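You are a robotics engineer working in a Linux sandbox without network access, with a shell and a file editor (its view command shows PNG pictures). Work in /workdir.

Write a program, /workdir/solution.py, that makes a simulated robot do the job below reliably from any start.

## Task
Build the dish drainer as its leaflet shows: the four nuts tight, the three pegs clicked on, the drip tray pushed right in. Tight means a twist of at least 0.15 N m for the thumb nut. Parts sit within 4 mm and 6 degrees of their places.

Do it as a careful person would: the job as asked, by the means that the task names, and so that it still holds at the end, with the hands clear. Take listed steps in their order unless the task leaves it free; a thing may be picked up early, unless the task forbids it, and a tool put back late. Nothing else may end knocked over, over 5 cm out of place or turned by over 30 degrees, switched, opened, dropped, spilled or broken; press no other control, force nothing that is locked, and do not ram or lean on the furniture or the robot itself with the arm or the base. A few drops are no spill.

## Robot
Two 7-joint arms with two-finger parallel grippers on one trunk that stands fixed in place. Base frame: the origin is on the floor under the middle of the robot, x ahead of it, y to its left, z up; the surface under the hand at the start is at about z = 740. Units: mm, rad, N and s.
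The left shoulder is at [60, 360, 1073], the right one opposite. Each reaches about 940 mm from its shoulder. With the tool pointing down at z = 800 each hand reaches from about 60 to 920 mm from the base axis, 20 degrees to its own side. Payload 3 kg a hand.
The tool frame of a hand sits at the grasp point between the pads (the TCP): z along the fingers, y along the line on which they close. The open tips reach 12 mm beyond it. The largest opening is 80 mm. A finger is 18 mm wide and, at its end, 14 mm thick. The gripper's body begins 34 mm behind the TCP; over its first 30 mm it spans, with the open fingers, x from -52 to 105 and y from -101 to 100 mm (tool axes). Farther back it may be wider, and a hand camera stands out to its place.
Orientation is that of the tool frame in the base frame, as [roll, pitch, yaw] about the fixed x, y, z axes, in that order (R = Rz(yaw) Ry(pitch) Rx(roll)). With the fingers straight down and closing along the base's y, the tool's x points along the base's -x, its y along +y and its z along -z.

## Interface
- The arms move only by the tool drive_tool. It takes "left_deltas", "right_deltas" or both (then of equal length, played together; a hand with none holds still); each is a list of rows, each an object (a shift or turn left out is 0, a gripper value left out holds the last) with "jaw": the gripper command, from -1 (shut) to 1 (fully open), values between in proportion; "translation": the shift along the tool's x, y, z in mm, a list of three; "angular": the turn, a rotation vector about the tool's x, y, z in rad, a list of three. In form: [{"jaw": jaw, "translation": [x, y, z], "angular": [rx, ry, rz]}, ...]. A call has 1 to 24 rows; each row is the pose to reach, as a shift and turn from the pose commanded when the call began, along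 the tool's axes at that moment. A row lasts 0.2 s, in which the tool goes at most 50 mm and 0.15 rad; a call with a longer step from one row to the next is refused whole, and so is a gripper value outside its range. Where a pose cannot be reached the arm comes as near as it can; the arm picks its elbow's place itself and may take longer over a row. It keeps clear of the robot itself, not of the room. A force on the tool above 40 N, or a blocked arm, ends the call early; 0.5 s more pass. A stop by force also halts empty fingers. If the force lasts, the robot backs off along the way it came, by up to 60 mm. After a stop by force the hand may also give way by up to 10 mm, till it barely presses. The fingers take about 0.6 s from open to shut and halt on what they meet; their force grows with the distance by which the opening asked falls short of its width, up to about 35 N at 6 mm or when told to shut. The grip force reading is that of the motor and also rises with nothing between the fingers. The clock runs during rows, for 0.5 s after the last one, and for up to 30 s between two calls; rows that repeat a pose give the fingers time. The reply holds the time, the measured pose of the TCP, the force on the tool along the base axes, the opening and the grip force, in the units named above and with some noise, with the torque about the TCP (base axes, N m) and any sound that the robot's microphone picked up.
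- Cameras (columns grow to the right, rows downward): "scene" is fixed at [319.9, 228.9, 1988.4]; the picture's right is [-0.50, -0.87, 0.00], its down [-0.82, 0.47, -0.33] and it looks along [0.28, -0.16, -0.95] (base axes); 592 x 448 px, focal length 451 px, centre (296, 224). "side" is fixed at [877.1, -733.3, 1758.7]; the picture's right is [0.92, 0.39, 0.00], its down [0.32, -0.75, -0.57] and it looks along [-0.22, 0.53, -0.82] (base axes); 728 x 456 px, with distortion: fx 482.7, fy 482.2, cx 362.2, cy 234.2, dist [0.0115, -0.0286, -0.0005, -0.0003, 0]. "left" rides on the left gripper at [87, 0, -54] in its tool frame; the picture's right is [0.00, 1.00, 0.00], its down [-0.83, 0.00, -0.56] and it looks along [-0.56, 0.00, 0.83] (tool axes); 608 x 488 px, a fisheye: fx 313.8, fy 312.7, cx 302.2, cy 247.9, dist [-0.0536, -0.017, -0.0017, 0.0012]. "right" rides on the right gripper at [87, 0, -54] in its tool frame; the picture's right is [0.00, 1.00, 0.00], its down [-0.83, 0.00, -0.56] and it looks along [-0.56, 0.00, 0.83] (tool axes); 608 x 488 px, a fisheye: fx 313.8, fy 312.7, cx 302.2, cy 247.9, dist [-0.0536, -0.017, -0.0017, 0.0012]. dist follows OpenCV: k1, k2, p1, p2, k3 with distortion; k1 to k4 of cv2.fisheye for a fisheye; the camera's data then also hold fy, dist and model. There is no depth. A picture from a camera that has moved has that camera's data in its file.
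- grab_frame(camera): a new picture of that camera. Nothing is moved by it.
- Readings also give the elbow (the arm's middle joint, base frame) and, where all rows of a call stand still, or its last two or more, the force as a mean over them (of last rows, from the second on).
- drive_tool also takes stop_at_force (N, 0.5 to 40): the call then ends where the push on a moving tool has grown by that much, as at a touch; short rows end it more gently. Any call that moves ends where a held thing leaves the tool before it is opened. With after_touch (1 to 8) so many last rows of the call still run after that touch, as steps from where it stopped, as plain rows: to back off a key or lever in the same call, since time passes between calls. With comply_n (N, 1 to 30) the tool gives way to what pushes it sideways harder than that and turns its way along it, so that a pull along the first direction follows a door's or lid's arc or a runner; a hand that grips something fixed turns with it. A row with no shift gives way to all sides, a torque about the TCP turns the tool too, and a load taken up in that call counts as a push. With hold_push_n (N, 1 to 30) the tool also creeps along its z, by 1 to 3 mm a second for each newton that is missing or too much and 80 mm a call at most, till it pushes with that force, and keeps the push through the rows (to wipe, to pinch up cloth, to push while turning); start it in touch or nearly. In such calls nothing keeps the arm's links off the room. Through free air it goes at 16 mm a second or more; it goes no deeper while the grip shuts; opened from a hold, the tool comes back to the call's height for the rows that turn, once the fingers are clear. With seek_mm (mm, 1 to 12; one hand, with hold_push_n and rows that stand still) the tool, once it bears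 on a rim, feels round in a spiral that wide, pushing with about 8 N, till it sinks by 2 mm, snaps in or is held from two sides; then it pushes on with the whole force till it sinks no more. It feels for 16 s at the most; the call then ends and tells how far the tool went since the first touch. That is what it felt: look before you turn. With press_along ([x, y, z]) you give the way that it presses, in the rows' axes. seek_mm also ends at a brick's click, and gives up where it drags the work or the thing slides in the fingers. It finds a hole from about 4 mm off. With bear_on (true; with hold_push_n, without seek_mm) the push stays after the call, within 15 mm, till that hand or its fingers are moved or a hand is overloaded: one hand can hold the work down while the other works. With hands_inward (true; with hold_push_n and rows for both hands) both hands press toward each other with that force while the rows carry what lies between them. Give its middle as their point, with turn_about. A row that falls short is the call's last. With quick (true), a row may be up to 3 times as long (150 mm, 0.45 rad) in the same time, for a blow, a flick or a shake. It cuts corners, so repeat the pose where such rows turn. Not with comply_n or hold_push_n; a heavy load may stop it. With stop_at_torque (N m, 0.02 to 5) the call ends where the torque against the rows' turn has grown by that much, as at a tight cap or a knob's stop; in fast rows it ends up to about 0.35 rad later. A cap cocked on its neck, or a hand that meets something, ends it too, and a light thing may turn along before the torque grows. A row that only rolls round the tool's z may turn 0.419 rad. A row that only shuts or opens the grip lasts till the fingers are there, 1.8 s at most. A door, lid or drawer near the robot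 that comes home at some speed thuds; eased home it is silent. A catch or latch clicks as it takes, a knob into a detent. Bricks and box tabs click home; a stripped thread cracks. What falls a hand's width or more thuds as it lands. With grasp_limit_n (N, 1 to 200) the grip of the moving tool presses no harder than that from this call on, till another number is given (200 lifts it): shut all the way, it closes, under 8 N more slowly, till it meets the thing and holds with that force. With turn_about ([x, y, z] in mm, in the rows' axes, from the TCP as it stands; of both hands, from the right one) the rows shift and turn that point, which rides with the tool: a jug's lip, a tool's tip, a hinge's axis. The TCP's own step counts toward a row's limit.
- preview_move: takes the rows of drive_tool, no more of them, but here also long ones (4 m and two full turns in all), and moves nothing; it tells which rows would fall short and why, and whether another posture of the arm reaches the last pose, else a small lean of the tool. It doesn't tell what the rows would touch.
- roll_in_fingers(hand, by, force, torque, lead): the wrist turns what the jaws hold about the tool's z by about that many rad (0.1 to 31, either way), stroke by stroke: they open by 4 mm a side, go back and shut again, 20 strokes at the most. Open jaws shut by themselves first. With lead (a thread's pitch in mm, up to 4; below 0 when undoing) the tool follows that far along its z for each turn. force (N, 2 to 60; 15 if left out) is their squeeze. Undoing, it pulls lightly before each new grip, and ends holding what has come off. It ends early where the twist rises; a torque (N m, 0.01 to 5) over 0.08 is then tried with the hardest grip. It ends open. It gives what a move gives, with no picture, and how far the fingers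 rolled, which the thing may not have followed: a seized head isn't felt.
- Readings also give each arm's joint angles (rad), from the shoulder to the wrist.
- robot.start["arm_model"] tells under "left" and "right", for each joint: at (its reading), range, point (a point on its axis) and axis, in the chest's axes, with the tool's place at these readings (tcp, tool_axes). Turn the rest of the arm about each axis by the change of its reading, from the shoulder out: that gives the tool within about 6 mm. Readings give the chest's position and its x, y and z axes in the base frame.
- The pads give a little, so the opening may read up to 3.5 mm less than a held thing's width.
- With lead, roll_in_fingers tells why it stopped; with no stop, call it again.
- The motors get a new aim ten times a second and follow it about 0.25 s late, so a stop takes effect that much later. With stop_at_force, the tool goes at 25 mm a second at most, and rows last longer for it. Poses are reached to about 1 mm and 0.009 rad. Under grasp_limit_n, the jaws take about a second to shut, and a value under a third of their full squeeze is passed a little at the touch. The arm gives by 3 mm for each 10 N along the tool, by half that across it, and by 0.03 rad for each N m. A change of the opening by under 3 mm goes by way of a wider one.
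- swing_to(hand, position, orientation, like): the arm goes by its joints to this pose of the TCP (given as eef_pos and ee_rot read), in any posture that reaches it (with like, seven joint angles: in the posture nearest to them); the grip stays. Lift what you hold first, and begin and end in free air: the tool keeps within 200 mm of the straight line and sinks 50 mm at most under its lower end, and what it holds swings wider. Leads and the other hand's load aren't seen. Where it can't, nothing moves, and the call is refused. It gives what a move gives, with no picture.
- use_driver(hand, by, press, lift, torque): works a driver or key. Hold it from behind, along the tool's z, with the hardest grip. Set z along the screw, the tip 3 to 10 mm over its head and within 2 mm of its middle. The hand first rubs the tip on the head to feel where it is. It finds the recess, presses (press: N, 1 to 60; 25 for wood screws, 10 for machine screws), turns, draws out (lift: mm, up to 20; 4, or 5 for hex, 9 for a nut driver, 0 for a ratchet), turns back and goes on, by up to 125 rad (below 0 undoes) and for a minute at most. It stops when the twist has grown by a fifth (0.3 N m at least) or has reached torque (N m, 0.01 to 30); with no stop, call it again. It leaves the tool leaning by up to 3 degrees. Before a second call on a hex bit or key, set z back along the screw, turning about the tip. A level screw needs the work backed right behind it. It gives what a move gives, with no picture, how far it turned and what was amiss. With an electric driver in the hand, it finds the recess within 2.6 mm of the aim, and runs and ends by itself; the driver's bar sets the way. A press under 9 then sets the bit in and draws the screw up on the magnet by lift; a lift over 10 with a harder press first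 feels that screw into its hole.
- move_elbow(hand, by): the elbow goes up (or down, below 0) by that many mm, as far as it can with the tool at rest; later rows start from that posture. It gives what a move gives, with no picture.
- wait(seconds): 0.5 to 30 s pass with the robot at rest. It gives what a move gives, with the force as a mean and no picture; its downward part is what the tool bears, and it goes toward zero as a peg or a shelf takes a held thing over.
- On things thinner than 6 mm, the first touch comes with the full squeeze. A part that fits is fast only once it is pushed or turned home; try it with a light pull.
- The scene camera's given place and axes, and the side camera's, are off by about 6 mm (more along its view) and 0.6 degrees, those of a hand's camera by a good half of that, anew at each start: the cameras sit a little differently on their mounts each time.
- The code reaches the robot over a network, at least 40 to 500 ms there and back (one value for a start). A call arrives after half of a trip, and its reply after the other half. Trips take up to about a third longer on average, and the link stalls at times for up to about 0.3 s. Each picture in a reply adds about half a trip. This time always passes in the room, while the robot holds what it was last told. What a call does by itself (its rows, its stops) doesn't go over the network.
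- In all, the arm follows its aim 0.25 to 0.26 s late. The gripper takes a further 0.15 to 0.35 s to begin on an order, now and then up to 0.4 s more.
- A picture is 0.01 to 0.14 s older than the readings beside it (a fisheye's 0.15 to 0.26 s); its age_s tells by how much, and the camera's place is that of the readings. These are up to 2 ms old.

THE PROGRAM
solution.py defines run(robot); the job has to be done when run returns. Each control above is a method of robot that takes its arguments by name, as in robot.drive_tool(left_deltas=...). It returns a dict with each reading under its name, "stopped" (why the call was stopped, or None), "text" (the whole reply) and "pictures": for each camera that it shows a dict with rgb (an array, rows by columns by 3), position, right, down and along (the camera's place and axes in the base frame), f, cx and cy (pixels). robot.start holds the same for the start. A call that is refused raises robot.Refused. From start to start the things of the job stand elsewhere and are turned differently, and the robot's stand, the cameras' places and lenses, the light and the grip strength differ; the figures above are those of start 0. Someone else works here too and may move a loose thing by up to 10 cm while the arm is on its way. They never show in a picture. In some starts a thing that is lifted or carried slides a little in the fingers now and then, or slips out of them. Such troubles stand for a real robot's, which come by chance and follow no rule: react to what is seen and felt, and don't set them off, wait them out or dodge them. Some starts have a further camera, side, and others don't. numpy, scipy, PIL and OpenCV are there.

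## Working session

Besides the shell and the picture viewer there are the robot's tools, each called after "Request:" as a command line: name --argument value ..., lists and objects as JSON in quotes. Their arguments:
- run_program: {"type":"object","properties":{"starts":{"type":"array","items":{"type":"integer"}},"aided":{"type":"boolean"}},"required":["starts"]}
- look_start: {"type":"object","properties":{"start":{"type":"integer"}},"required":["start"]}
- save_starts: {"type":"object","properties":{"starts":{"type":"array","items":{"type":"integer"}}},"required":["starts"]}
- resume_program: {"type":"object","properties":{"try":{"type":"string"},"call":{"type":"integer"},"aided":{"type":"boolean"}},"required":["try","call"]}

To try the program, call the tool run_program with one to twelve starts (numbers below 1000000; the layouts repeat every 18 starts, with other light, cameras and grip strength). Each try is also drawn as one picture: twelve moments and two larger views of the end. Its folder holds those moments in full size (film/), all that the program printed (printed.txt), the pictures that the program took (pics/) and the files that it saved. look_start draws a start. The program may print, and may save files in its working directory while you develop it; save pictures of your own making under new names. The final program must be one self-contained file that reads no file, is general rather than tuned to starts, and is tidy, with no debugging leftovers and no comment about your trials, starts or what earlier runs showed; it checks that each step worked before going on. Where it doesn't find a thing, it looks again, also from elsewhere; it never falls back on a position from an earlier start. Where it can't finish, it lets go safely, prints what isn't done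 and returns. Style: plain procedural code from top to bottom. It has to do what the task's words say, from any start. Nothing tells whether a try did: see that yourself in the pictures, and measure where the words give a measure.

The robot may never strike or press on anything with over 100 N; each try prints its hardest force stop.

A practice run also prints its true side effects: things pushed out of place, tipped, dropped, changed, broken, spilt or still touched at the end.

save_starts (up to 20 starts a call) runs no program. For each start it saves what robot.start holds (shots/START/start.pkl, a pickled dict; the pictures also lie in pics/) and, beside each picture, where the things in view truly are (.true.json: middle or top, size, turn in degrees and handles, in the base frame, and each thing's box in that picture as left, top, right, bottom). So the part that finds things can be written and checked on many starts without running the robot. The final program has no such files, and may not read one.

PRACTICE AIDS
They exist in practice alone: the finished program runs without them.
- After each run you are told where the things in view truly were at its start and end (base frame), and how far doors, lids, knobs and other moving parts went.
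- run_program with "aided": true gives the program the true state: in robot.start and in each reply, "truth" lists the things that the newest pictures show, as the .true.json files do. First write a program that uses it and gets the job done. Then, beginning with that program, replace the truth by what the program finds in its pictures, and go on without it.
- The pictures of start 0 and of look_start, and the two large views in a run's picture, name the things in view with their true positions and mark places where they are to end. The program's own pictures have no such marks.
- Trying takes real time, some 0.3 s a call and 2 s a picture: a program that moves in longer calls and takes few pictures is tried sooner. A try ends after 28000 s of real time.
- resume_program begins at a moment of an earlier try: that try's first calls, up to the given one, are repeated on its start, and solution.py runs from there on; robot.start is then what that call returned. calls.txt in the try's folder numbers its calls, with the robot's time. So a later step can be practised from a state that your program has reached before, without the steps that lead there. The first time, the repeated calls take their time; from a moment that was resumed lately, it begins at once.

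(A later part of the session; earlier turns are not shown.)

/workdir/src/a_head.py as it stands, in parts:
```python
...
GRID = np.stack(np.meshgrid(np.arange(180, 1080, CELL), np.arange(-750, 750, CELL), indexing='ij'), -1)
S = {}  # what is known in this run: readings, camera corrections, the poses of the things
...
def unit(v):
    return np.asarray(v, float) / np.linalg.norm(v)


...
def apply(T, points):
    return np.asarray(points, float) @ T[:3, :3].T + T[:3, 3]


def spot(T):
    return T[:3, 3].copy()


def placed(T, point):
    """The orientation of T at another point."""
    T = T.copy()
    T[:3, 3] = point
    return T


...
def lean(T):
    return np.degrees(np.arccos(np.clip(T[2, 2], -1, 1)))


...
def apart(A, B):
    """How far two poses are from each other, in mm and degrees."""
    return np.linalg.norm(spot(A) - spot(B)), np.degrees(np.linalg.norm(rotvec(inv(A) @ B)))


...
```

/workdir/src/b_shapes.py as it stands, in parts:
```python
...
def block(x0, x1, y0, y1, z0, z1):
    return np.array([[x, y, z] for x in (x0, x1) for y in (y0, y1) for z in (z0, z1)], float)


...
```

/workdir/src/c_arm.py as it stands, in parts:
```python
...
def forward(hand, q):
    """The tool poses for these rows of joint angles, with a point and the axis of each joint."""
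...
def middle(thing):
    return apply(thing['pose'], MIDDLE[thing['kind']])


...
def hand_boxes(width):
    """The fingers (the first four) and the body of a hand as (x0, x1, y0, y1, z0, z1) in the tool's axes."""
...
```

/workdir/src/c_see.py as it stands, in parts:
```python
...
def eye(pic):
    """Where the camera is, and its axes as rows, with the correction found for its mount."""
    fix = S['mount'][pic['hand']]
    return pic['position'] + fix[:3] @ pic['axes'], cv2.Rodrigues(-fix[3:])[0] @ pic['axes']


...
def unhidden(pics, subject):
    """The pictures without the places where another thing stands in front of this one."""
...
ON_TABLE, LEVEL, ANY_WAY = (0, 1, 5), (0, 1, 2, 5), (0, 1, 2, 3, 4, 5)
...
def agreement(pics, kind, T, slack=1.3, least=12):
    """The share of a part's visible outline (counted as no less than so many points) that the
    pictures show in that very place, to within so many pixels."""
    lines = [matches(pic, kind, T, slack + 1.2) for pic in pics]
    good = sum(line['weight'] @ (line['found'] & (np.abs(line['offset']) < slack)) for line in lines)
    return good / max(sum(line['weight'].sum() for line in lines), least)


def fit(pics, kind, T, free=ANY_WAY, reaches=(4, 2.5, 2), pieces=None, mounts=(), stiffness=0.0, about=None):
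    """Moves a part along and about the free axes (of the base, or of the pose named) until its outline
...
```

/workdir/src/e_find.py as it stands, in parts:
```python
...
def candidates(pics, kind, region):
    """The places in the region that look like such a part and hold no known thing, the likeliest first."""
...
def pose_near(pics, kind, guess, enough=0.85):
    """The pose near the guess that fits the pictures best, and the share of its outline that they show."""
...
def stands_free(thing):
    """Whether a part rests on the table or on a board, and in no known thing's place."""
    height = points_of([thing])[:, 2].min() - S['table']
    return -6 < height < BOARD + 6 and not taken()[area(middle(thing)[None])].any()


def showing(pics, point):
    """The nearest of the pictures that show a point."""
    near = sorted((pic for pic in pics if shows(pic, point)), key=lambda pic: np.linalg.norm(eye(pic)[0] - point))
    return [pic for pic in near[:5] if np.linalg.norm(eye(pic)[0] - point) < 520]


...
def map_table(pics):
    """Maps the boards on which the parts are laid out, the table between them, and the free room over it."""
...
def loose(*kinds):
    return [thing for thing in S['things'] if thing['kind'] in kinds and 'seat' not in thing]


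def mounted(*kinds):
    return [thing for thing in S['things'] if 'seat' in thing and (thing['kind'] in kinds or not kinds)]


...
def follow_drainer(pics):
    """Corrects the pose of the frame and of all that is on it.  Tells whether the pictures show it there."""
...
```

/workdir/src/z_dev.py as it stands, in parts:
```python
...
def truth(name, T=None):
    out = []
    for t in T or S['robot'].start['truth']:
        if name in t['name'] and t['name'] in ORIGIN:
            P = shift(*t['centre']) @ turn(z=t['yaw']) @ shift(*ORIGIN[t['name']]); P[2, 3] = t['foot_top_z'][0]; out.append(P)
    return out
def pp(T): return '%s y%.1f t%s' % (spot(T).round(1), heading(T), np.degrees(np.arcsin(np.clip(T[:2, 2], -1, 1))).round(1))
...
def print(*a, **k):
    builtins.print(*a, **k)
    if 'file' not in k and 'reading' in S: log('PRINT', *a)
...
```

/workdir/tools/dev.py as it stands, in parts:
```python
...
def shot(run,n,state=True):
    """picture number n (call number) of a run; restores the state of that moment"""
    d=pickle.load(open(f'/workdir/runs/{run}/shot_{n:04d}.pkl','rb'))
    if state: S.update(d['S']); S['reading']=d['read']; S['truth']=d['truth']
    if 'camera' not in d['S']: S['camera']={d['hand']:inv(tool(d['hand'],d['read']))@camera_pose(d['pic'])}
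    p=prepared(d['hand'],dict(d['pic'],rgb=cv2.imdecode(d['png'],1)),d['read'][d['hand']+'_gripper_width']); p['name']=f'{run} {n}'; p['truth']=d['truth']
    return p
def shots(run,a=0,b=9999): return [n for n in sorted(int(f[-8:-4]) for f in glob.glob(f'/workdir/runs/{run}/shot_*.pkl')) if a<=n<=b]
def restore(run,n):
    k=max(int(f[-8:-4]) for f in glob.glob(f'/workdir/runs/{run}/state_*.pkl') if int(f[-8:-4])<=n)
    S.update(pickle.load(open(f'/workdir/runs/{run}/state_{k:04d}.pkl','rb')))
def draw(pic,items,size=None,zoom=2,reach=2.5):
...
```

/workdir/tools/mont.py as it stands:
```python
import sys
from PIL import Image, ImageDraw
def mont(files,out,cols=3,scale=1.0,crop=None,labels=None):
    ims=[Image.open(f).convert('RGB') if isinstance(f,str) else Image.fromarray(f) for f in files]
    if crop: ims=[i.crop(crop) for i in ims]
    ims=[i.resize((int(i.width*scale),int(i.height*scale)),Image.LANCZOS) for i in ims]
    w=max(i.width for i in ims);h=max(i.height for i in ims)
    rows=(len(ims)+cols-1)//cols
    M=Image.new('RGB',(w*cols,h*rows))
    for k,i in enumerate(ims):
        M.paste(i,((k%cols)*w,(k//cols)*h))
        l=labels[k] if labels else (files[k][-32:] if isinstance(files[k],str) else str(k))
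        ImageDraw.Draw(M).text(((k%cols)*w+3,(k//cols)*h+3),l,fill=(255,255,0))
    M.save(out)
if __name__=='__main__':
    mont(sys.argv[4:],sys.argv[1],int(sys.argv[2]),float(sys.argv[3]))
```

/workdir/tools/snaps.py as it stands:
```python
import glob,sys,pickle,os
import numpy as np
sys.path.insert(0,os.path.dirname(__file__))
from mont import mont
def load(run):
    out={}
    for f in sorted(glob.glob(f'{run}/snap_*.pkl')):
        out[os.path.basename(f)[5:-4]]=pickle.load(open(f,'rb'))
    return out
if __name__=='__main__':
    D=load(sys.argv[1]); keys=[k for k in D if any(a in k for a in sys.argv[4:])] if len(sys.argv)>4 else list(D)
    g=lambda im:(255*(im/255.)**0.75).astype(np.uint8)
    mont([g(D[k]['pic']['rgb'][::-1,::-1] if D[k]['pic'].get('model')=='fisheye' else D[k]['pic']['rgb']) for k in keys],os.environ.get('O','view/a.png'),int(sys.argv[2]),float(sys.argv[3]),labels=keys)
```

```bash
cd /workdir && grep -h "STOP.*force on the tool passed" runs/027_start{18,27,46}/calls.log | cut -c1-420; sed -n 85,100p runs/027_start18/dev.log | cut -c1-200 >/dev/null; grep -n -B3 -A8 "FIND AGAIN post" runs/027_start18/dev.log | cut -c1-200; grep -n -B3 -A8 "post is no longer" runs/027_start23/dev.log | cut -c1-200;  grep -n -B4 -A6 "nut is no longer" runs/027_start23/dev.log | cut -c1-200; grep -n -B9 -A4 "not stayed" runs/027_start27/dev.log | cut -c1-200
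```

```text
 499.9 #202 drive travel<views<search<find_again<locate drive_tool l 12 [-1.  23.2 -0.8] {} STOP stopped in row 4 (left hand): the force on the tool passed its limit at 40 N (the readings [334.8 561.  991.7] F [-0.2 -0.6  0.4] M [0.03, 0.01, 0.03] w 79.8 q [-0.19 -0.5  -0.33  2.74 -0.48  1.05  0.09] e [ -26.  371. 1388.]
2068.0 #820 drive travel<views<search<find_again<locate drive_tool l 20 [-190.8  138.1   27.4] {} STOP stopped in row 9 (left hand): the force on the tool passed its limit at 42 N (the readings [338.5 630.2 975. ] F [-0.4 -0.2  0. ] M [0.03, 0.01, 0.01] w 79.8 q [-0.1  -0.46 -0.71  2.72 -0.4   0.78  0.48] e [ -29.  405. 1385.]
 123.7 #41 drive travel<views<search<survey drive_tool l 14 [-295.7 -261.6   45.8] {} STOP stopped in row 9 (left hand): the force on the tool passed its limit at 40 N (the readings [461.5 654.3 980.6] F [ 0.1 -4.7  2.6] M [0.39, 0.06, 0.2] w 79.7 q [-0.12  0.02 -0.52  2.28  0.01  0.95 -3.27] e [ 133.  410. 1388.]
 254.7 #86 drive travel<views<search<survey drive_tool l 14 [-295.7 -264.6   45.8] {} STOP stopped in row 8 (left hand): the force on the tool passed its limit at 40 N (the readings [463.4 654.  976.8] F [ 0.2 -0.1 -0.5] M [0.02, 0.01, 0.01] w 79.7 q [-0.19  0.03 -0.44  2.27  0.01  0.94 -3.26] e [ 135.  412. 1387.]
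 385.5 #131 drive travel<views<search<survey drive_tool l 14 [-303.7 -265.3   46.5] {} STOP stopped in row 8 (left hand): the force on the tool passed its limit at 40 N (the readings [465.4 650.8 977.5] F [ 0.9 -0.3 -0.6] M [0.04, 0.04, -0.01] w 79.7 q [-0.12  0.04 -0.51  2.26  0.03  0.96 -3.31] e [ 138.  410. 1386.]
 515.0 #176 drive travel<views<search<survey drive_tool l 14 [-301.5 -261.6   47. ] {} STOP stopped in row 8 (left hand): the force on the tool passed its limit at 40 N (the readings [462.3 653.6 973.3] F [-0.2 -2.  -0.7] M [0.09, 0.0, 0.02] w 79.7 q [-0.14  0.04 -0.49  2.27  0.02  0.95 -3.28] e [ 143.  412. 1385.]
 645.3 #222 drive travel<views<search<survey drive_tool l 14 [-303.4 -263.9   46.2] {} STOP stopped in row 8 (left hand): the force on the tool passed its limit at 40 N (the readings [465.  652.6 978.8] F [ 0.7 -0.9  0.1] M [0.04, 0.01, -0.02] w 79.7 q [-0.04  0.04 -0.59  2.26  0.03  0.96 -3.29] e [ 137.  408. 1385.]
 774.9 #266 drive travel<views<search<survey drive_tool l 14 [-301.5 -264.6   47. ] {} STOP stopped in row 8 (left hand): the force on the tool passed its limit at 40 N (the readings [469.2 652.8 975.3] F [-0.3 -1.6 -0.5] M [0.08, 0.05, 0.03] w 79.7 q [-0.1   0.05 -0.52  2.26  0.02  0.95 -3.3 ] e [ 146.  410. 1385.]
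40- 420.7 #173  drainer [0.6 0.6 0. ] y-0.1 t[0. 0.] 2
41- 420.7 #173  on seat cup [-0.4 -1.4 -0. ] y-179.4 t[0. 0.] ERR [-0.6 -0.7  0.2] y-0 tilt 0
42- 420.7 #173  == mount post
43: 440.1 #180  FIND AGAIN post
44- 499.9 #202  ! drive_tool stopped in row 4 (left hand): the force on the tool passed its limit at 40 N (the readings are from after the stop); the commanded pose is now the measured one [] [334.8 5
45- 557.6 #227  found post ['[ 839.  -295.4  748.7] y-0.3 t[-0.1  0.2]']
46- 568.5 #231  located post [ 839.  -295.6  748.7] y1.7 t[-0.   0.3] 0.95 ERR [-0.  -0.2  1.2] y2 tilt 0
47- 581.2 #238  closed right post cost 1.3 pitch 0 w 11.9 path 3
48- 584.9 #240  regard [-0.  -0.3  0.1] r[-0.1 -0.2 -0. ] 0.95 ERR [ 0.4 -0.6  1.3] y-0 tilt 0
49- 590.8 #243  regard [0.  0.  0.1] r[ 0.1  0.1 -0. ] 0.95 ERR [-0.7 -0.1  0. ] y0 tilt 0
50- 590.8 #243  drainer [-0.  -0.4  0. ] y0.1 t[0. 0.] 1
51- 602.4 #249  lowered [ 0.6 -0.8 -0.1] y0.1 t[-0.4  0.1] [-0.2  0.5  0.2] True
39- 465.2 #163  on seat cup [-1.4  0.4 -0.1] y0.1 t[0. 0.] ERR [ 0.3  0.8 -0.7] y0 tilt 0
40- 465.2 #163  == mount post
41- 476.1 #167  located post [ 625.3 -398.8  747.9] y-1.5 t[-0.2  0.1] 0.90 ERR [-0.1  0.4  0.4] y-1 tilt 0
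42: 481.8 #169  PRINT Setback: the post is no longer where it was seen.
43- 481.8 #169  RECOVER
44- 493.4 #174  located post [ 625.2 -398.9  747.9] y-1.8 t[-0.2  0.1] 0.94 ERR [-0.1  0.3  0.4] y-1 tilt 0
45- 512.0 #182  closed right post cost 1.1 pitch 0 w 11.7 path 3
46- 516.1 #184  regard [ 0.1  0.4 -0.1] r[ 0.1  0.5 -0. ] 0.88 ERR [-0.   0.4 -0.1] y0 tilt 0
47- 520.7 #186  regard [-0.2  0.1 -0.1] r[ 0.1 -0.6 -0. ] 0.95 ERR [-0.1  0.9 -0.5] y0 tilt 1
48- 520.7 #186  drainer [ 0.1  0.6 -0. ] y-0.1 t[0. 0.] 1
49- 535.0 #192  lowered [-0.   0.2  0.2] y0.1 t[-0.1  0.2] [-0.6  0.3 -0.2] True
50- 547.6 #198  drainer [ 0.3 -0.3  0. ] y0.0 t[0. 0.] 2
89- 802.9 #298  drainer [ 0.2 -1.2  0. ] y0.0 t[0. 0.] 2
90- 802.9 #298  on seat basket [-0.  -0.   0.1] y0.0 t[0. 0.] ERR [-0.7  0.2 -0.7] y0 tilt 0
91- 802.9 #298  == fit_nut
92- 823.5 #304  located nut [ 291.8 -390.   742.7] y155.8 t[-31.9   1.1] 0.67 ERR [-0.2  0.2 -3.3] y-2 tilt 27
93: 855.1 #310  PRINT Setback: the nut is no longer where it was seen.
94- 855.1 #310  RECOVER
95- 885.0 #318  located nut [ 291.7 -390.   742.5] y-177.3 t[-31.8   0.9] 0.73 ERR [-0.2  0.1 -3.5] y-5 tilt 27
96- 918.6 #324  ! drive_tool  ['left hand out of reach, approached as far as the arm can: row 11 (row 11: the arm would meet the other arm; short by 20.0 mm and 0.052 rad)'] [ 287.9 -366.   978.7] [ 0
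97- 919.9 #325  ! move_elbow  ['left hand out of reach, approached as far as the arm can: row 1'] [ 288.5 -365.7  979.1] [ 0.5  0.2 -0.3]
98- 919.9 #325  PRINT Setback: the left hand did not get to its place.
99- 919.9 #325  RECOVER
99- 839.3 #366  == fit_nut
100- 856.5 #372  located nut [ 312.  -352.1  746.9] y3.3 t[-28.   -0.8] 0.94 ERR [ 0.6 -0.2  1.2] y6 tilt 27
101- 889.2 #382  closed left nut cost 4.6 pitch 22 w 25.2 path 2
102- 892.0 #384  regard [ 0.2 -0.   0.2] r[ 0.1  0.  -0. ] 0.65 ERR [-0.3  0.7  0.3] y6 tilt 27
103- 903.2 #388  regard [ 0.1 -0.   0.1] r[ 0.1 -0.  -0. ] 0.84 ERR [-0.4 -0.2  0.1] y5 tilt 1
104- 903.2 #388  drainer [-0.2 -1.1  0. ] y-0.1 t[0. 0.] 1
105- 912.2 #394  lowered [-1.3  1.2  5.7] y-0.2 t[-0.   0.1] [0.6 0.6 0.1] True
106- 923.1 #400  drainer [-0.6  1.   0. ] y0.3 t[0. 0.] 2
107- 923.1 #400  on seat nut NOT SEEN ERR [-1.1 -0.1  0.7] y5 tilt 0
108: 923.1 #400  PRINT Setback: the nut has not stayed on its stud.
109- 923.1 #400  RECOVER
110- 933.4 #405  located nut [ 311.6 -115.5  740.3] y0.0 t[0. 0.] 0.93 ERR [-0.4  0.5  0.7] y-4 tilt 0
111- 947.2 #413  closed left nut cost 1.6 pitch 0 w 25.0 path 0
112- 950.0 #415  regard [-0.1 -0.  -0.1] r[ 0. -0.  0.] 1.00 ERR [-0.4 -0.2  0.6] y-4 tilt 0
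```

```bash
cd /workdir && grep "found post" runs/027_start18/dev.log | head -1 | cut -c1-300; cat > /tmp/a.py <<'E'
import sys; sys.path.insert(0,'/workdir/tools')
from dev import *
ims=[]
run='027_start18'; ns=shots(run,174,180); print(ns)
pics=[shot(run,n) for n in ns]
th=sorted(loose('post'),key=lambda t:(lean(t['pose'])<45,t['pose'][0,3]))[0]; print(pp(th['pose']))
P=unhidden(pics,th); T,sh=pose_near(P,'post',th['pose']); print(pp(T),sh)
ims+=[draw(p,[('post',T)],400) for p in P]
run='027_start23'; ns=shots(run,168,169); pics=[shot(run,n) for n in ns]
th=min(loose('post'),key=lambda t:np.linalg.norm(spot(t['pose'])-[625,-399,748])); P=unhidden(pics,th)
T=fit(P,'post',th['pose'],(0,1),(9,5,3,2)); print(pp(T),agreement(P,'post',T,3.5),apart(T,th['pose']))
ims+=[draw(P[0],[('post',T)],400)]
for a,b in ((299,304),(305,310)):
    ns=shots(run,a,b); pics=[shot(run,n) for n in ns]
    th=min(loose('nut'),key=lambda t:np.linalg.norm(spot(t['pose'])-[290,-390,748])); P=unhidden(pics,th)
    if a==299: T,sh=pose_near(P,'nut',th['pose']); print(pp(th['pose']),pp(T),sh)
    else: T=fit(P,'nut',th['pose'],(0,1),(9,5,3,2)); print(pp(T),agreement(P,'nut',T,3.5),apart(T,th['pose']))
    ims+=[draw(p,[('nut',T)],400,4) for p in P]
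run='027_start27'; ns=shots(run,396,400); pics=[shot(run,n) for n in ns]; print(ns)
th=[t for t in mounted('nut') if 'tight' not in t][0]; follow_drainer(pics); P=unhidden(pics,th)
T=fit(P,'nut',th['pose'],LEVEL,(10,6,4,2,2)); print(pp(th['pose']),pp(T),agreement(P,'nut',T),[agreement([p],'nut',T) for p in P])
ims+=[draw(p,[('nut',T)],400,4) for p in P]
while len(ims)%4: ims.append(ims[0]*0)
cv2.imwrite('view/a.png',np.vstack([np.hstack(ims[k:k+4]) for k in range(0,len(ims),4)])[...,::-1])
E
python3 /tmp/a.py
```

```text
 109.5 #45  found post ['[ 918.9 -385.1  748.7] y1.6 t[0.1 0.1]', '[ 919.2 -295.   748.7] y0.4 t[-0.1  0.2]', '[ 838.9 -384.8  748.7] y0.5 t[-0. -0.]', '[426.8 398.8 736.3] y-1.9 t[-6.6  2.3]']
[177, 180]
[426.8 398.8 736.3] y-1.9 t[-6.6  2.3]Traceback (most recent call last):
  File "/tmp/a.py", line 7, in <module>
    P=unhidden(pics,th); T,sh=pose_near(P,'post',th['pose']); print(pp(T),sh)
                              ~~~~~~~~~^^^^^^^^^^^^^^^^^^^^^
  File "/workdir/solution.py", line 886, in pose_near
    for group in rests(kind, guess):
                 ~~~~~^^^^^^^^^^^^^
  File "/workdir/solution.py", line 864, in rests
    upright = shift(*centre[:2], max(ground(centre), points_of([{'kind': kind, 'pose': guess}])[:, 2].min()))
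                                     ~~~~~~^^^^^^^^
  File "/workdir/solution.py", line 282, in ground
    return S['table'] + np.interp(on_map('off_boards', points), [-inside, outside], [BOARD, 0])
                                  ~~~~~~^^^^^^^^^^^^^^^^^^^^^^
  File "/workdir/solution.py", line 277, in on_map
    return S[name][cells[..., 0], cells[..., 1]]
           ~^^^^^^
KeyError: 'off_boards'
```

View /workdir/view/a.png

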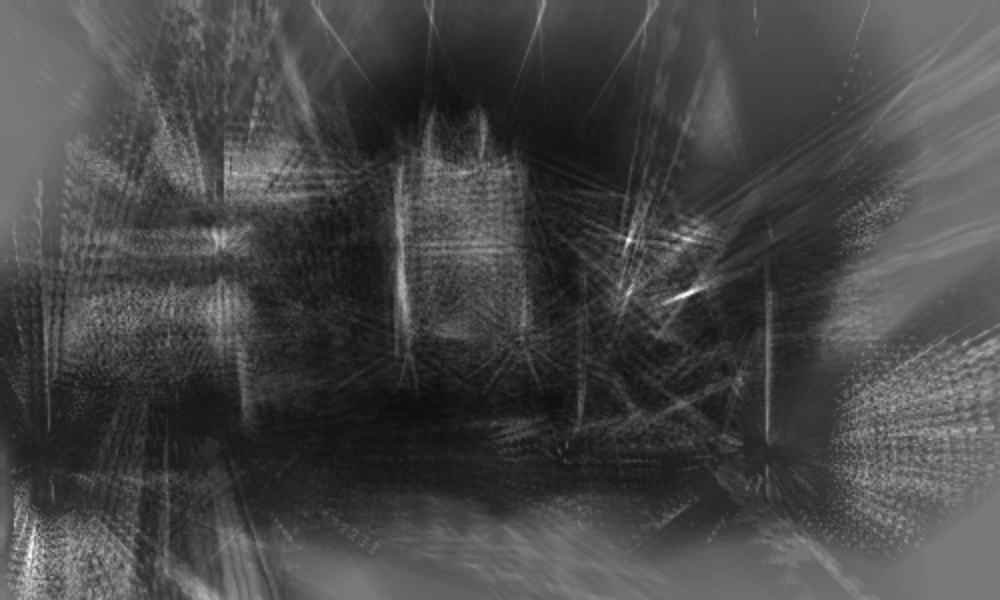

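```bash
cd /workdir && sed -i "s/^run='027_start18'; ns=shots(run,174,180); print(ns)/run='027_start18'; restore(run,180); ns=shots(run,174,180); print(ns)/; s/^run='027_start23'; ns/run='027_start23'; restore(run,180); ns/; s/^run='027_start27'; ns/run='027_start27'; restore(run,400); ns/" /tmp/a.py && python3 /tmp/a.py
```

```text
[177, 180]
[426.8 398.8 736.3] y-1.9 t[-6.6  2.3]
[432.7 408.  739.6] y21.3 t[-9.5 -0.7] 0.3944010072171938
[ 625.1 -402.3  747.9] y-1.5 t[-0.2  0.1] 0.8337837914720112 (np.float64(3.547545051827229), np.float64(9.363320606190569e-17))
[ 290.4 -390.2  744.9] y2.1 t[-24.8  -0.2] [ 291.8 -390.   742.7] y155.8 t[-31.9   1.1] 0.6718878151384495
[ 288.6 -391.7  742.7] y155.8 t[-31.9   1.1] 0.9221342714664906 (np.float64(3.5731812769077025), np.float64(5.4075407984292235e-15))
[398, 400]
 923.1 #366  drainer [-0.6  1.   0. ] y0.3 t[0. 0.] 2
[512.9 -82.1 932.3] y20.8 t[-0.   0.1] [513.8 -82.2 931.7] y31.2 t[-0.   0.1] 0.38846734013728285 [np.float64(0.2695049146465953), np.float64(0.5074202736071531)]
```

View /workdir/view/a.png

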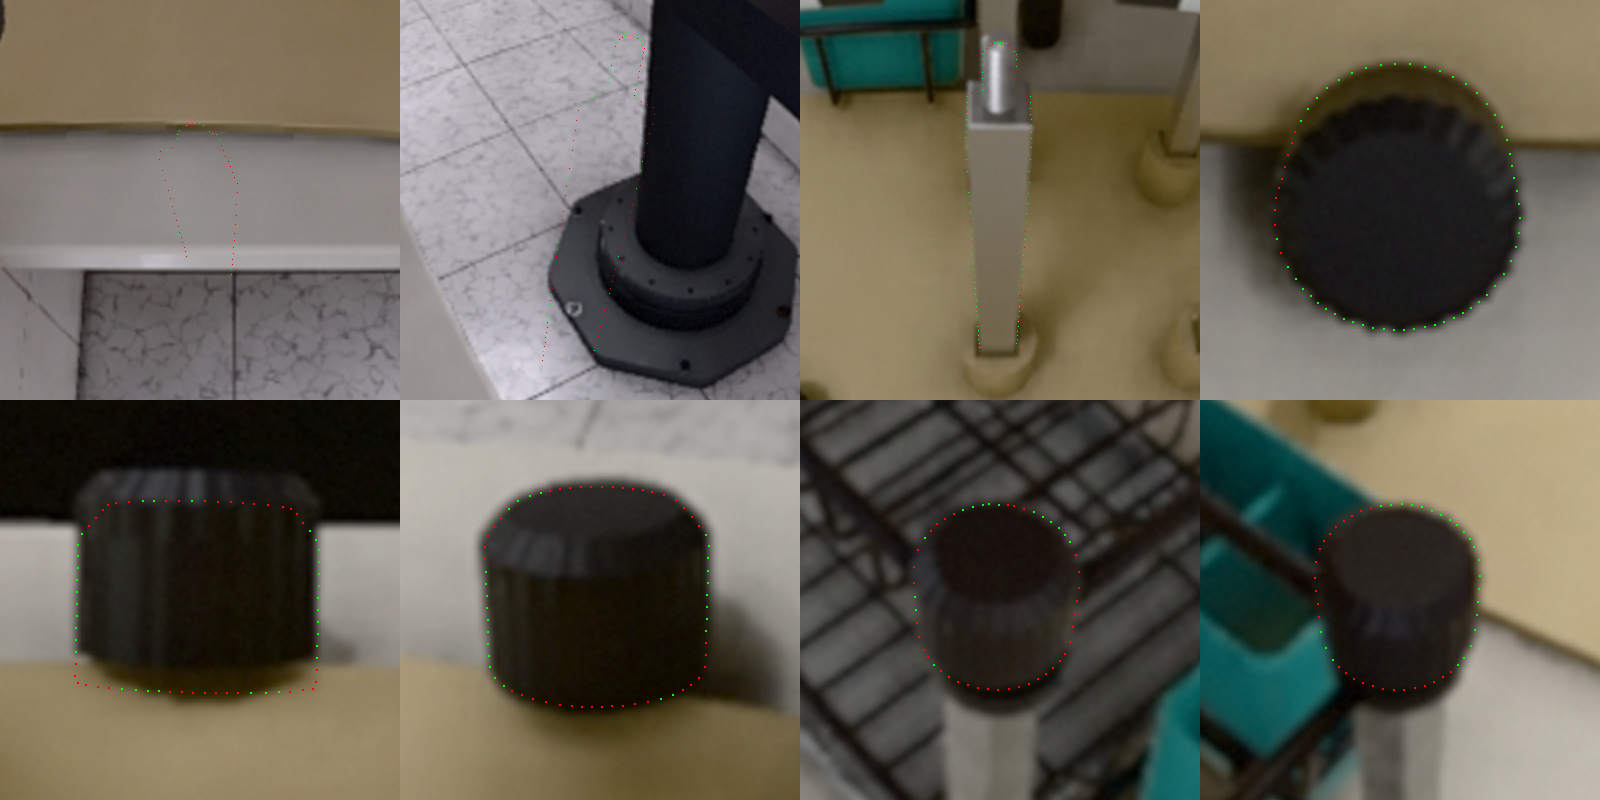

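```bash
cd /workdir && cat > /tmp/a.py <<'E'
import sys; sys.path.insert(0,'/workdir/tools')
from dev import *
for s,q,n in ((18,[-0.19,-0.5,-0.33,2.74,-0.48,1.05,0.09],200),(27,[-0.1,-0.46,-0.71,2.72,-0.4,0.78,0.48],800),(46,[-0.12,0.02,-0.52,2.28,0.01,0.95,-3.27],None),(46,[-0.1,0.05,-0.52,2.26,0.02,0.95,-3.3],None)):
    T=forward(L,np.array([q]))[0][0]
    body=np.vstack([block(*b) for b in hand_boxes(80)[4:]]); P=apply(T,body); k=P[:,1].argmax()
    print(s,spot(T),'max y',P[k],body[k])
    if n:
        restore(f'027_start{s}',n); b=GRID[S['off_boards']<0]; print('  board max y',b[:,1].max(), 'left board min x',b[b[:,1]>100][:,0].min(), 'room', GRID[S['off_room']<=0][:,1].max())
E
python3 /tmp/a.py
```

```text
18 [335.32 561.88 993.88] max y [ 349.96  658.38 1060.23] [-32. 102. -50.]
  board max y 576.0 left board min x 504.0 room 618.0
27 [338.94 629.39 975.35] max y [ 272.02  713.53 1024.05] [-32. 102. -50.]
  board max y 597.0 left board min x 300.0 room 639.0
46 [457.27 655.81 978.85] max y [ 442.86  766.29 1073.8 ] [  32. -102. -100.]
46 [467.67 651.21 973.99] max y [ 458.78  762.22 1069.  ] [  32. -102. -100.]
```

View /workdir/view/lay0.png

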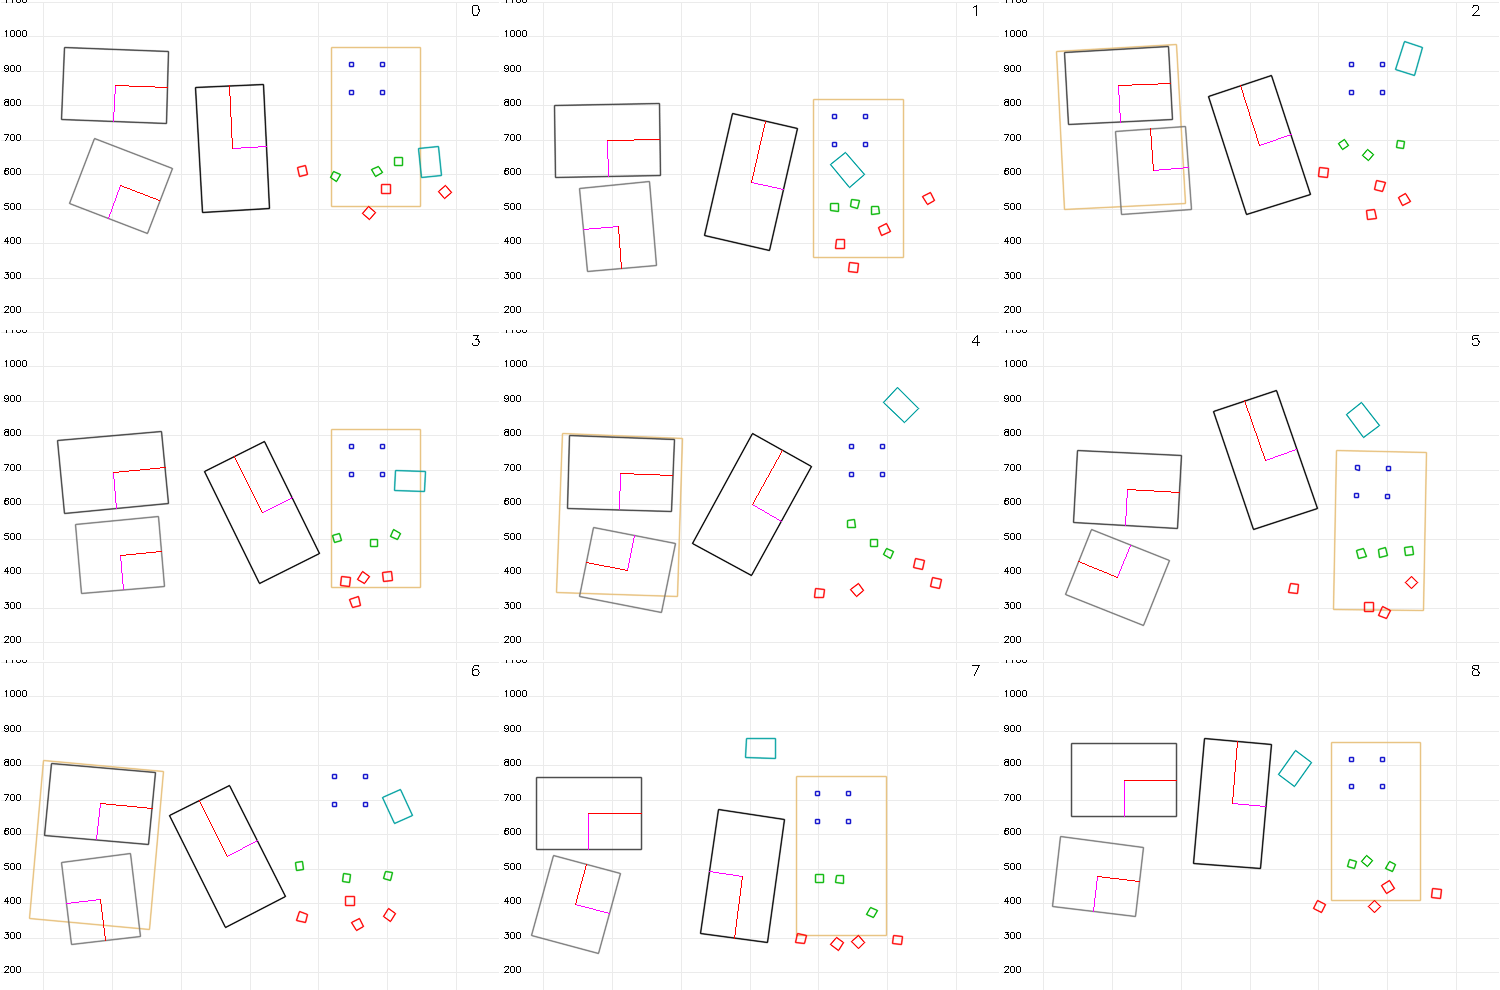

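```bash
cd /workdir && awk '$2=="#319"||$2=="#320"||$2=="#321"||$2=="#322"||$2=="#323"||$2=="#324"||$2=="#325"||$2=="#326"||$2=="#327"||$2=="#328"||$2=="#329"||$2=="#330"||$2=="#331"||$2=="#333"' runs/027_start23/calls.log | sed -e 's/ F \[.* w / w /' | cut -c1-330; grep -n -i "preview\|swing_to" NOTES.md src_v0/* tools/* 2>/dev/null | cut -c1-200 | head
```

```text
 896.2 #319 drive travel<park<travel<close_on<take<fetch<mount drive_tool r 18 [   0.2   20.  -179.1] {}  [ 382.8 -409.8  972.4] w 80.1 q [-0.75 -0.55  0.65  2.76  0.29  1.02 -1.57] e [  16. -252. 1377.]
 897.7 #320 raise_elbow travel<park<travel<close_on<take<fetch<mount move_elbow r 0 [] {'hand': 'right', 'by': 26.250245355434345}  [ 382.6 -410.3  972.7] w 80.1 q [-0.48 -0.48  0.37  2.77  0.12  1.   -1.43] e [   5. -298. 1390.]
 902.1 #321 drive travel<park<travel<close_on<take<fetch<mount drive_tool r 17 [  27.7    5.9 -359.7] {}  [ 430. -420. 1331.] w 80.1 q [-0.74 -0.55  0.38  1.88  0.2   1.77 -0.38] e [   8. -272. 1381.]
 903.6 #322 raise_elbow travel<park<travel<close_on<take<fetch<mount move_elbow r 0 [] {'hand': 'right', 'by': 19.262562400467232}  [ 430.  -420.2 1330.9] w 80.1 q [-0.55 -0.52  0.26  1.89  0.13  1.76 -0.3 ] e [  -4. -294. 1389.]
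 913.4 #323 drive travel<close_on<take<fetch<mount<fit_nut drive_tool l 18 [ -53.9 -374.4  347.9] {}  [483.7  47.  982.7] w 39.6 q [ 0.18  0.01  0.46  2.33 -0.09  0.71 -0.78] e [ 130.  310. 1388.]
 918.6 #324 drive travel<close_on<take<fetch<mount<fit_nut drive_tool l 17 [-410.3 -255.8  156.3] {}  [ 287.9 -366.   978.7] w 39.6 q [ 0.59  1.05  1.17  1.3  -1.15  1.29 -1.04] e [ 258.  139. 1203.]
 919.9 #325 raise_elbow travel<close_on<take<fetch<mount<fit_nut move_elbow l 0 [] {'hand': 'left', 'by': 76.04256880662092}  [ 288.5 -365.7  979.1] w 39.6 q [ 0.58  1.05  1.17  1.31 -1.15  1.28 -1.03] e [ 260.  140. 1199.]
 923.0 #326 drive move<recover drive_tool l 6 [ -0.   0. -25.] {'stop_at_force': 10}  [ 282.8 -363.2 1003. ] w 39.6 q [ 0.58  1.01  1.19  1.31 -1.12  1.31 -1.04] e [ 256.  137. 1214.]
 930.5 #327 drive travel<park<travel<views<locate<take<fetch drive_tool l 16 [ 327.2 -510.8  -98.3] {}  [ 408.2  236.6 1054.1] w 39.6 q [-1.46  0.84  2.16  2.48 -0.89  1.64  0.26] e [ 151.  556. 1315.]
 932.5 #328 raise_elbow travel<park<travel<views<locate<take<fetch move_elbow l 0 [] {'hand': 'left', 'by': 89.15560972105254}  [ 408.3  236.5 1053.9] w 39.6 q [-2.06  0.49  2.62  2.53 -0.58  1.34 -0.02] e [  56.  457. 1386.]
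 935.4 #329 drive travel<park<travel<views<locate<take<fetch drive_tool l 15 [ 195.5  195.7 -184. ] {} STOP stopped in row 7 (left hand): the arm was blocked; the commanded pose is now the measured  [ 411.5  373.6 1066.4] w 39.6 q [-2.29  0.77  2.43  2.59 -0.62  1.35  0.24] e [ -15.  525. 1341.]
 937.1 #330 raise_elbow travel<park<travel<views<locate<take<fetch move_elbow l 0 [] {'hand': 'left', 'by': 51.72511797206607}  [ 411.5  373.4 1066.4] w 39.6 q [-2.61  0.64  2.69  2.62 -0.43  1.23  0.07] e [ -33.  459. 1371.]
 941.5 #331 drive travel<park<travel<views<locate<take<fetch drive_tool l 20 [  18.4   84.  -254.1] {} STOP stopped in row 16 (left hand): the arm was blocked; the commanded pose is now the measured [ 430.6  421.8 1152.6] w 39.6 q [-2.35  0.84  2.42  2.4  -0.52  1.44  0.32] e [ -39.  537. 1332.]
 948.8 #333 drive travel<park<travel<views<locate<take<fetch drive_tool l 21 [  -1.2   -2.4 -177.4] {}  [ 429.8  418.7 1329.3] w 39.6 q [-2.3   0.67  2.54  1.87 -0.38  1.84  0.25] e [  -2.  498. 1361.]
```

```bash
cd /workdir && export OMP_NUM_THREADS=1 && cat > /tmp/a.py <<'E'
import sys; sys.path.insert(0,'/workdir/tools')
from dev import *
for run in sys.argv[1:]:
    line=[l for l in open(f'runs/{run}/dev.log') if 'found cup' in l][0]; last=int(line.split('#')[1].split()[0])
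    ns=shots(run,0,last); pics=[shot(run,n) for n in ns]
    tp=[]
    for p in pics:
        for P in truth('post',p['truth']):
            if all(apart(P,Q)[0]>5 for Q in tp): tp.append(P)
    st=sorted(glob.glob(f'runs/{run}/state_*'))
    if len(st)>1:
        S.update(pickle.load(open(st[1],'rb'))); S['things']=[t for t in S['things'] if t['kind'] in('frame','basket','tray','cup')]
    else: map_table(pics[:14])
    S['calibrated']=True
    c=candidates(pics,'post',S['off_table']<200); out=[]
    for k in range(12):
        g=next(c); thing={'kind':'post','pose':g}
        near=unhidden(showing(pics,middle(thing)),thing)
        rays = np.array([unit(eye(pic)[0] - middle(thing)) for pic in near]).reshape(-1, 3)
        if (rays @ rays.T).min(initial=1)>0.88: out.append('-'); continue
        T,sh=pose_near(near,'post',g,0.7); thing['pose']=T
        ok=any(apart(placed(np.eye(4),spot(T)),placed(np.eye(4),spot(P)))[0]<5 for P in tp)
        if ok and stands_free(thing): S['things'].append(thing)
        out.append('%s%.2f/l%.0f/z%.0f/n%d'%('T' if ok else 'F',sh,lean(T),T[2,3],len(near)) if ok or sh>0.5 else '.')
    print(run,' '.join(out))
E
(python3 /tmp/a.py 027_start{18,20,22,23,25,27} & python3 /tmp/a.py 027_start{46,34} 026_start{1,3,6,12}; wait)
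```

```text
027_start46 T0.95/l0/z748/n4 T0.96/l0/z748/n5 - - T0.95/l0/z748/n5 T0.83/l0/z748/n3 T0.96/l0/z748/n5 - - - F0.62/l10/z712/n3 -
027_start34 T0.87/l0/z748/n4 T0.93/l0/z748/n4 T0.92/l0/z748/n5 T0.91/l0/z748/n5 F0.67/l3/z748/n2 F0.68/l8/z733/n2 F0.65/l3/z748/n2 - F0.56/l5/z748/n3 F0.72/l2/z748/n3 - .
026_start1 T0.90/l0/z748/n4 - T0.95/l0/z748/n4 - - - - - - - F0.79/l18/z746/n2 .
026_start3 T0.84/l0/z748/n4 - T0.90/l0/z748/n5 T0.85/l0/z748/n2 F0.76/l12/z739/n2 F0.67/l11/z725/n2 - . - - . F0.67/l5/z736/n2
026_start6 T0.96/l0/z748/n3 T0.89/l0/z748/n4 T0.91/l0/z748/n2 - - T0.72/l0/z748/n2 - - - - F0.79/l2/z769/n2 -
026_start12 T0.91/l0/z748/n4 T0.92/l0/z748/n4 T0.93/l0/z748/n4 T0.97/l1/z748/n3 - - F0.63/l4/z725/n3 F0.62/l2/z737/n3 - - - F0.68/l13/z748/n2
027_start18 - T0.80/l1/z749/n2 - F0.86/l7/z736/n2 T0.97/l0/z749/n2 T0.83/l0/z749/n3 - . - F0.78/l13/z744/n3 F0.52/l5/z749/n2 F0.64/l2/z711/n2
027_start20 T0.90/l0/z749/n4 T0.90/l0/z749/n3 T0.86/l0/z749/n3 F0.56/l3/z749/n2 T0.80/l0/z749/n4 F0.58/l12/z740/n2 - - F0.59/l0/z749/n3 - F0.77/l8/z722/n2 F0.76/l3/z724/n2
027_start22 T0.91/l0/z748/n5 T0.83/l1/z748/n3 T0.83/l0/z748/n4 - - T0.88/l0/z748/n5 - - - F0.56/l5/z739/n2 - F0.61/l24/z765/n2
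027_start23 T0.82/l0/z748/n5 T0.90/l0/z748/n5 T0.92/l0/z748/n5 T0.92/l0/z748/n5 - . - - - - - -
027_start25 T0.96/l1/z748/n5 T0.94/l0/z748/n3 T0.84/l0/z748/n5 - T0.88/l2/z748/n4 - - F0.68/l6/z758/n5 - - - -
027_start27 T0.95/l0/z748/n4 T0.94/l0/z748/n4 T0.93/l0/z748/n5 T0.86/l0/z748/n3 F0.64/l4/z740/n2 F0.55/l0/z748/n5 - - - - - F0.56/l9/z754/n4
```

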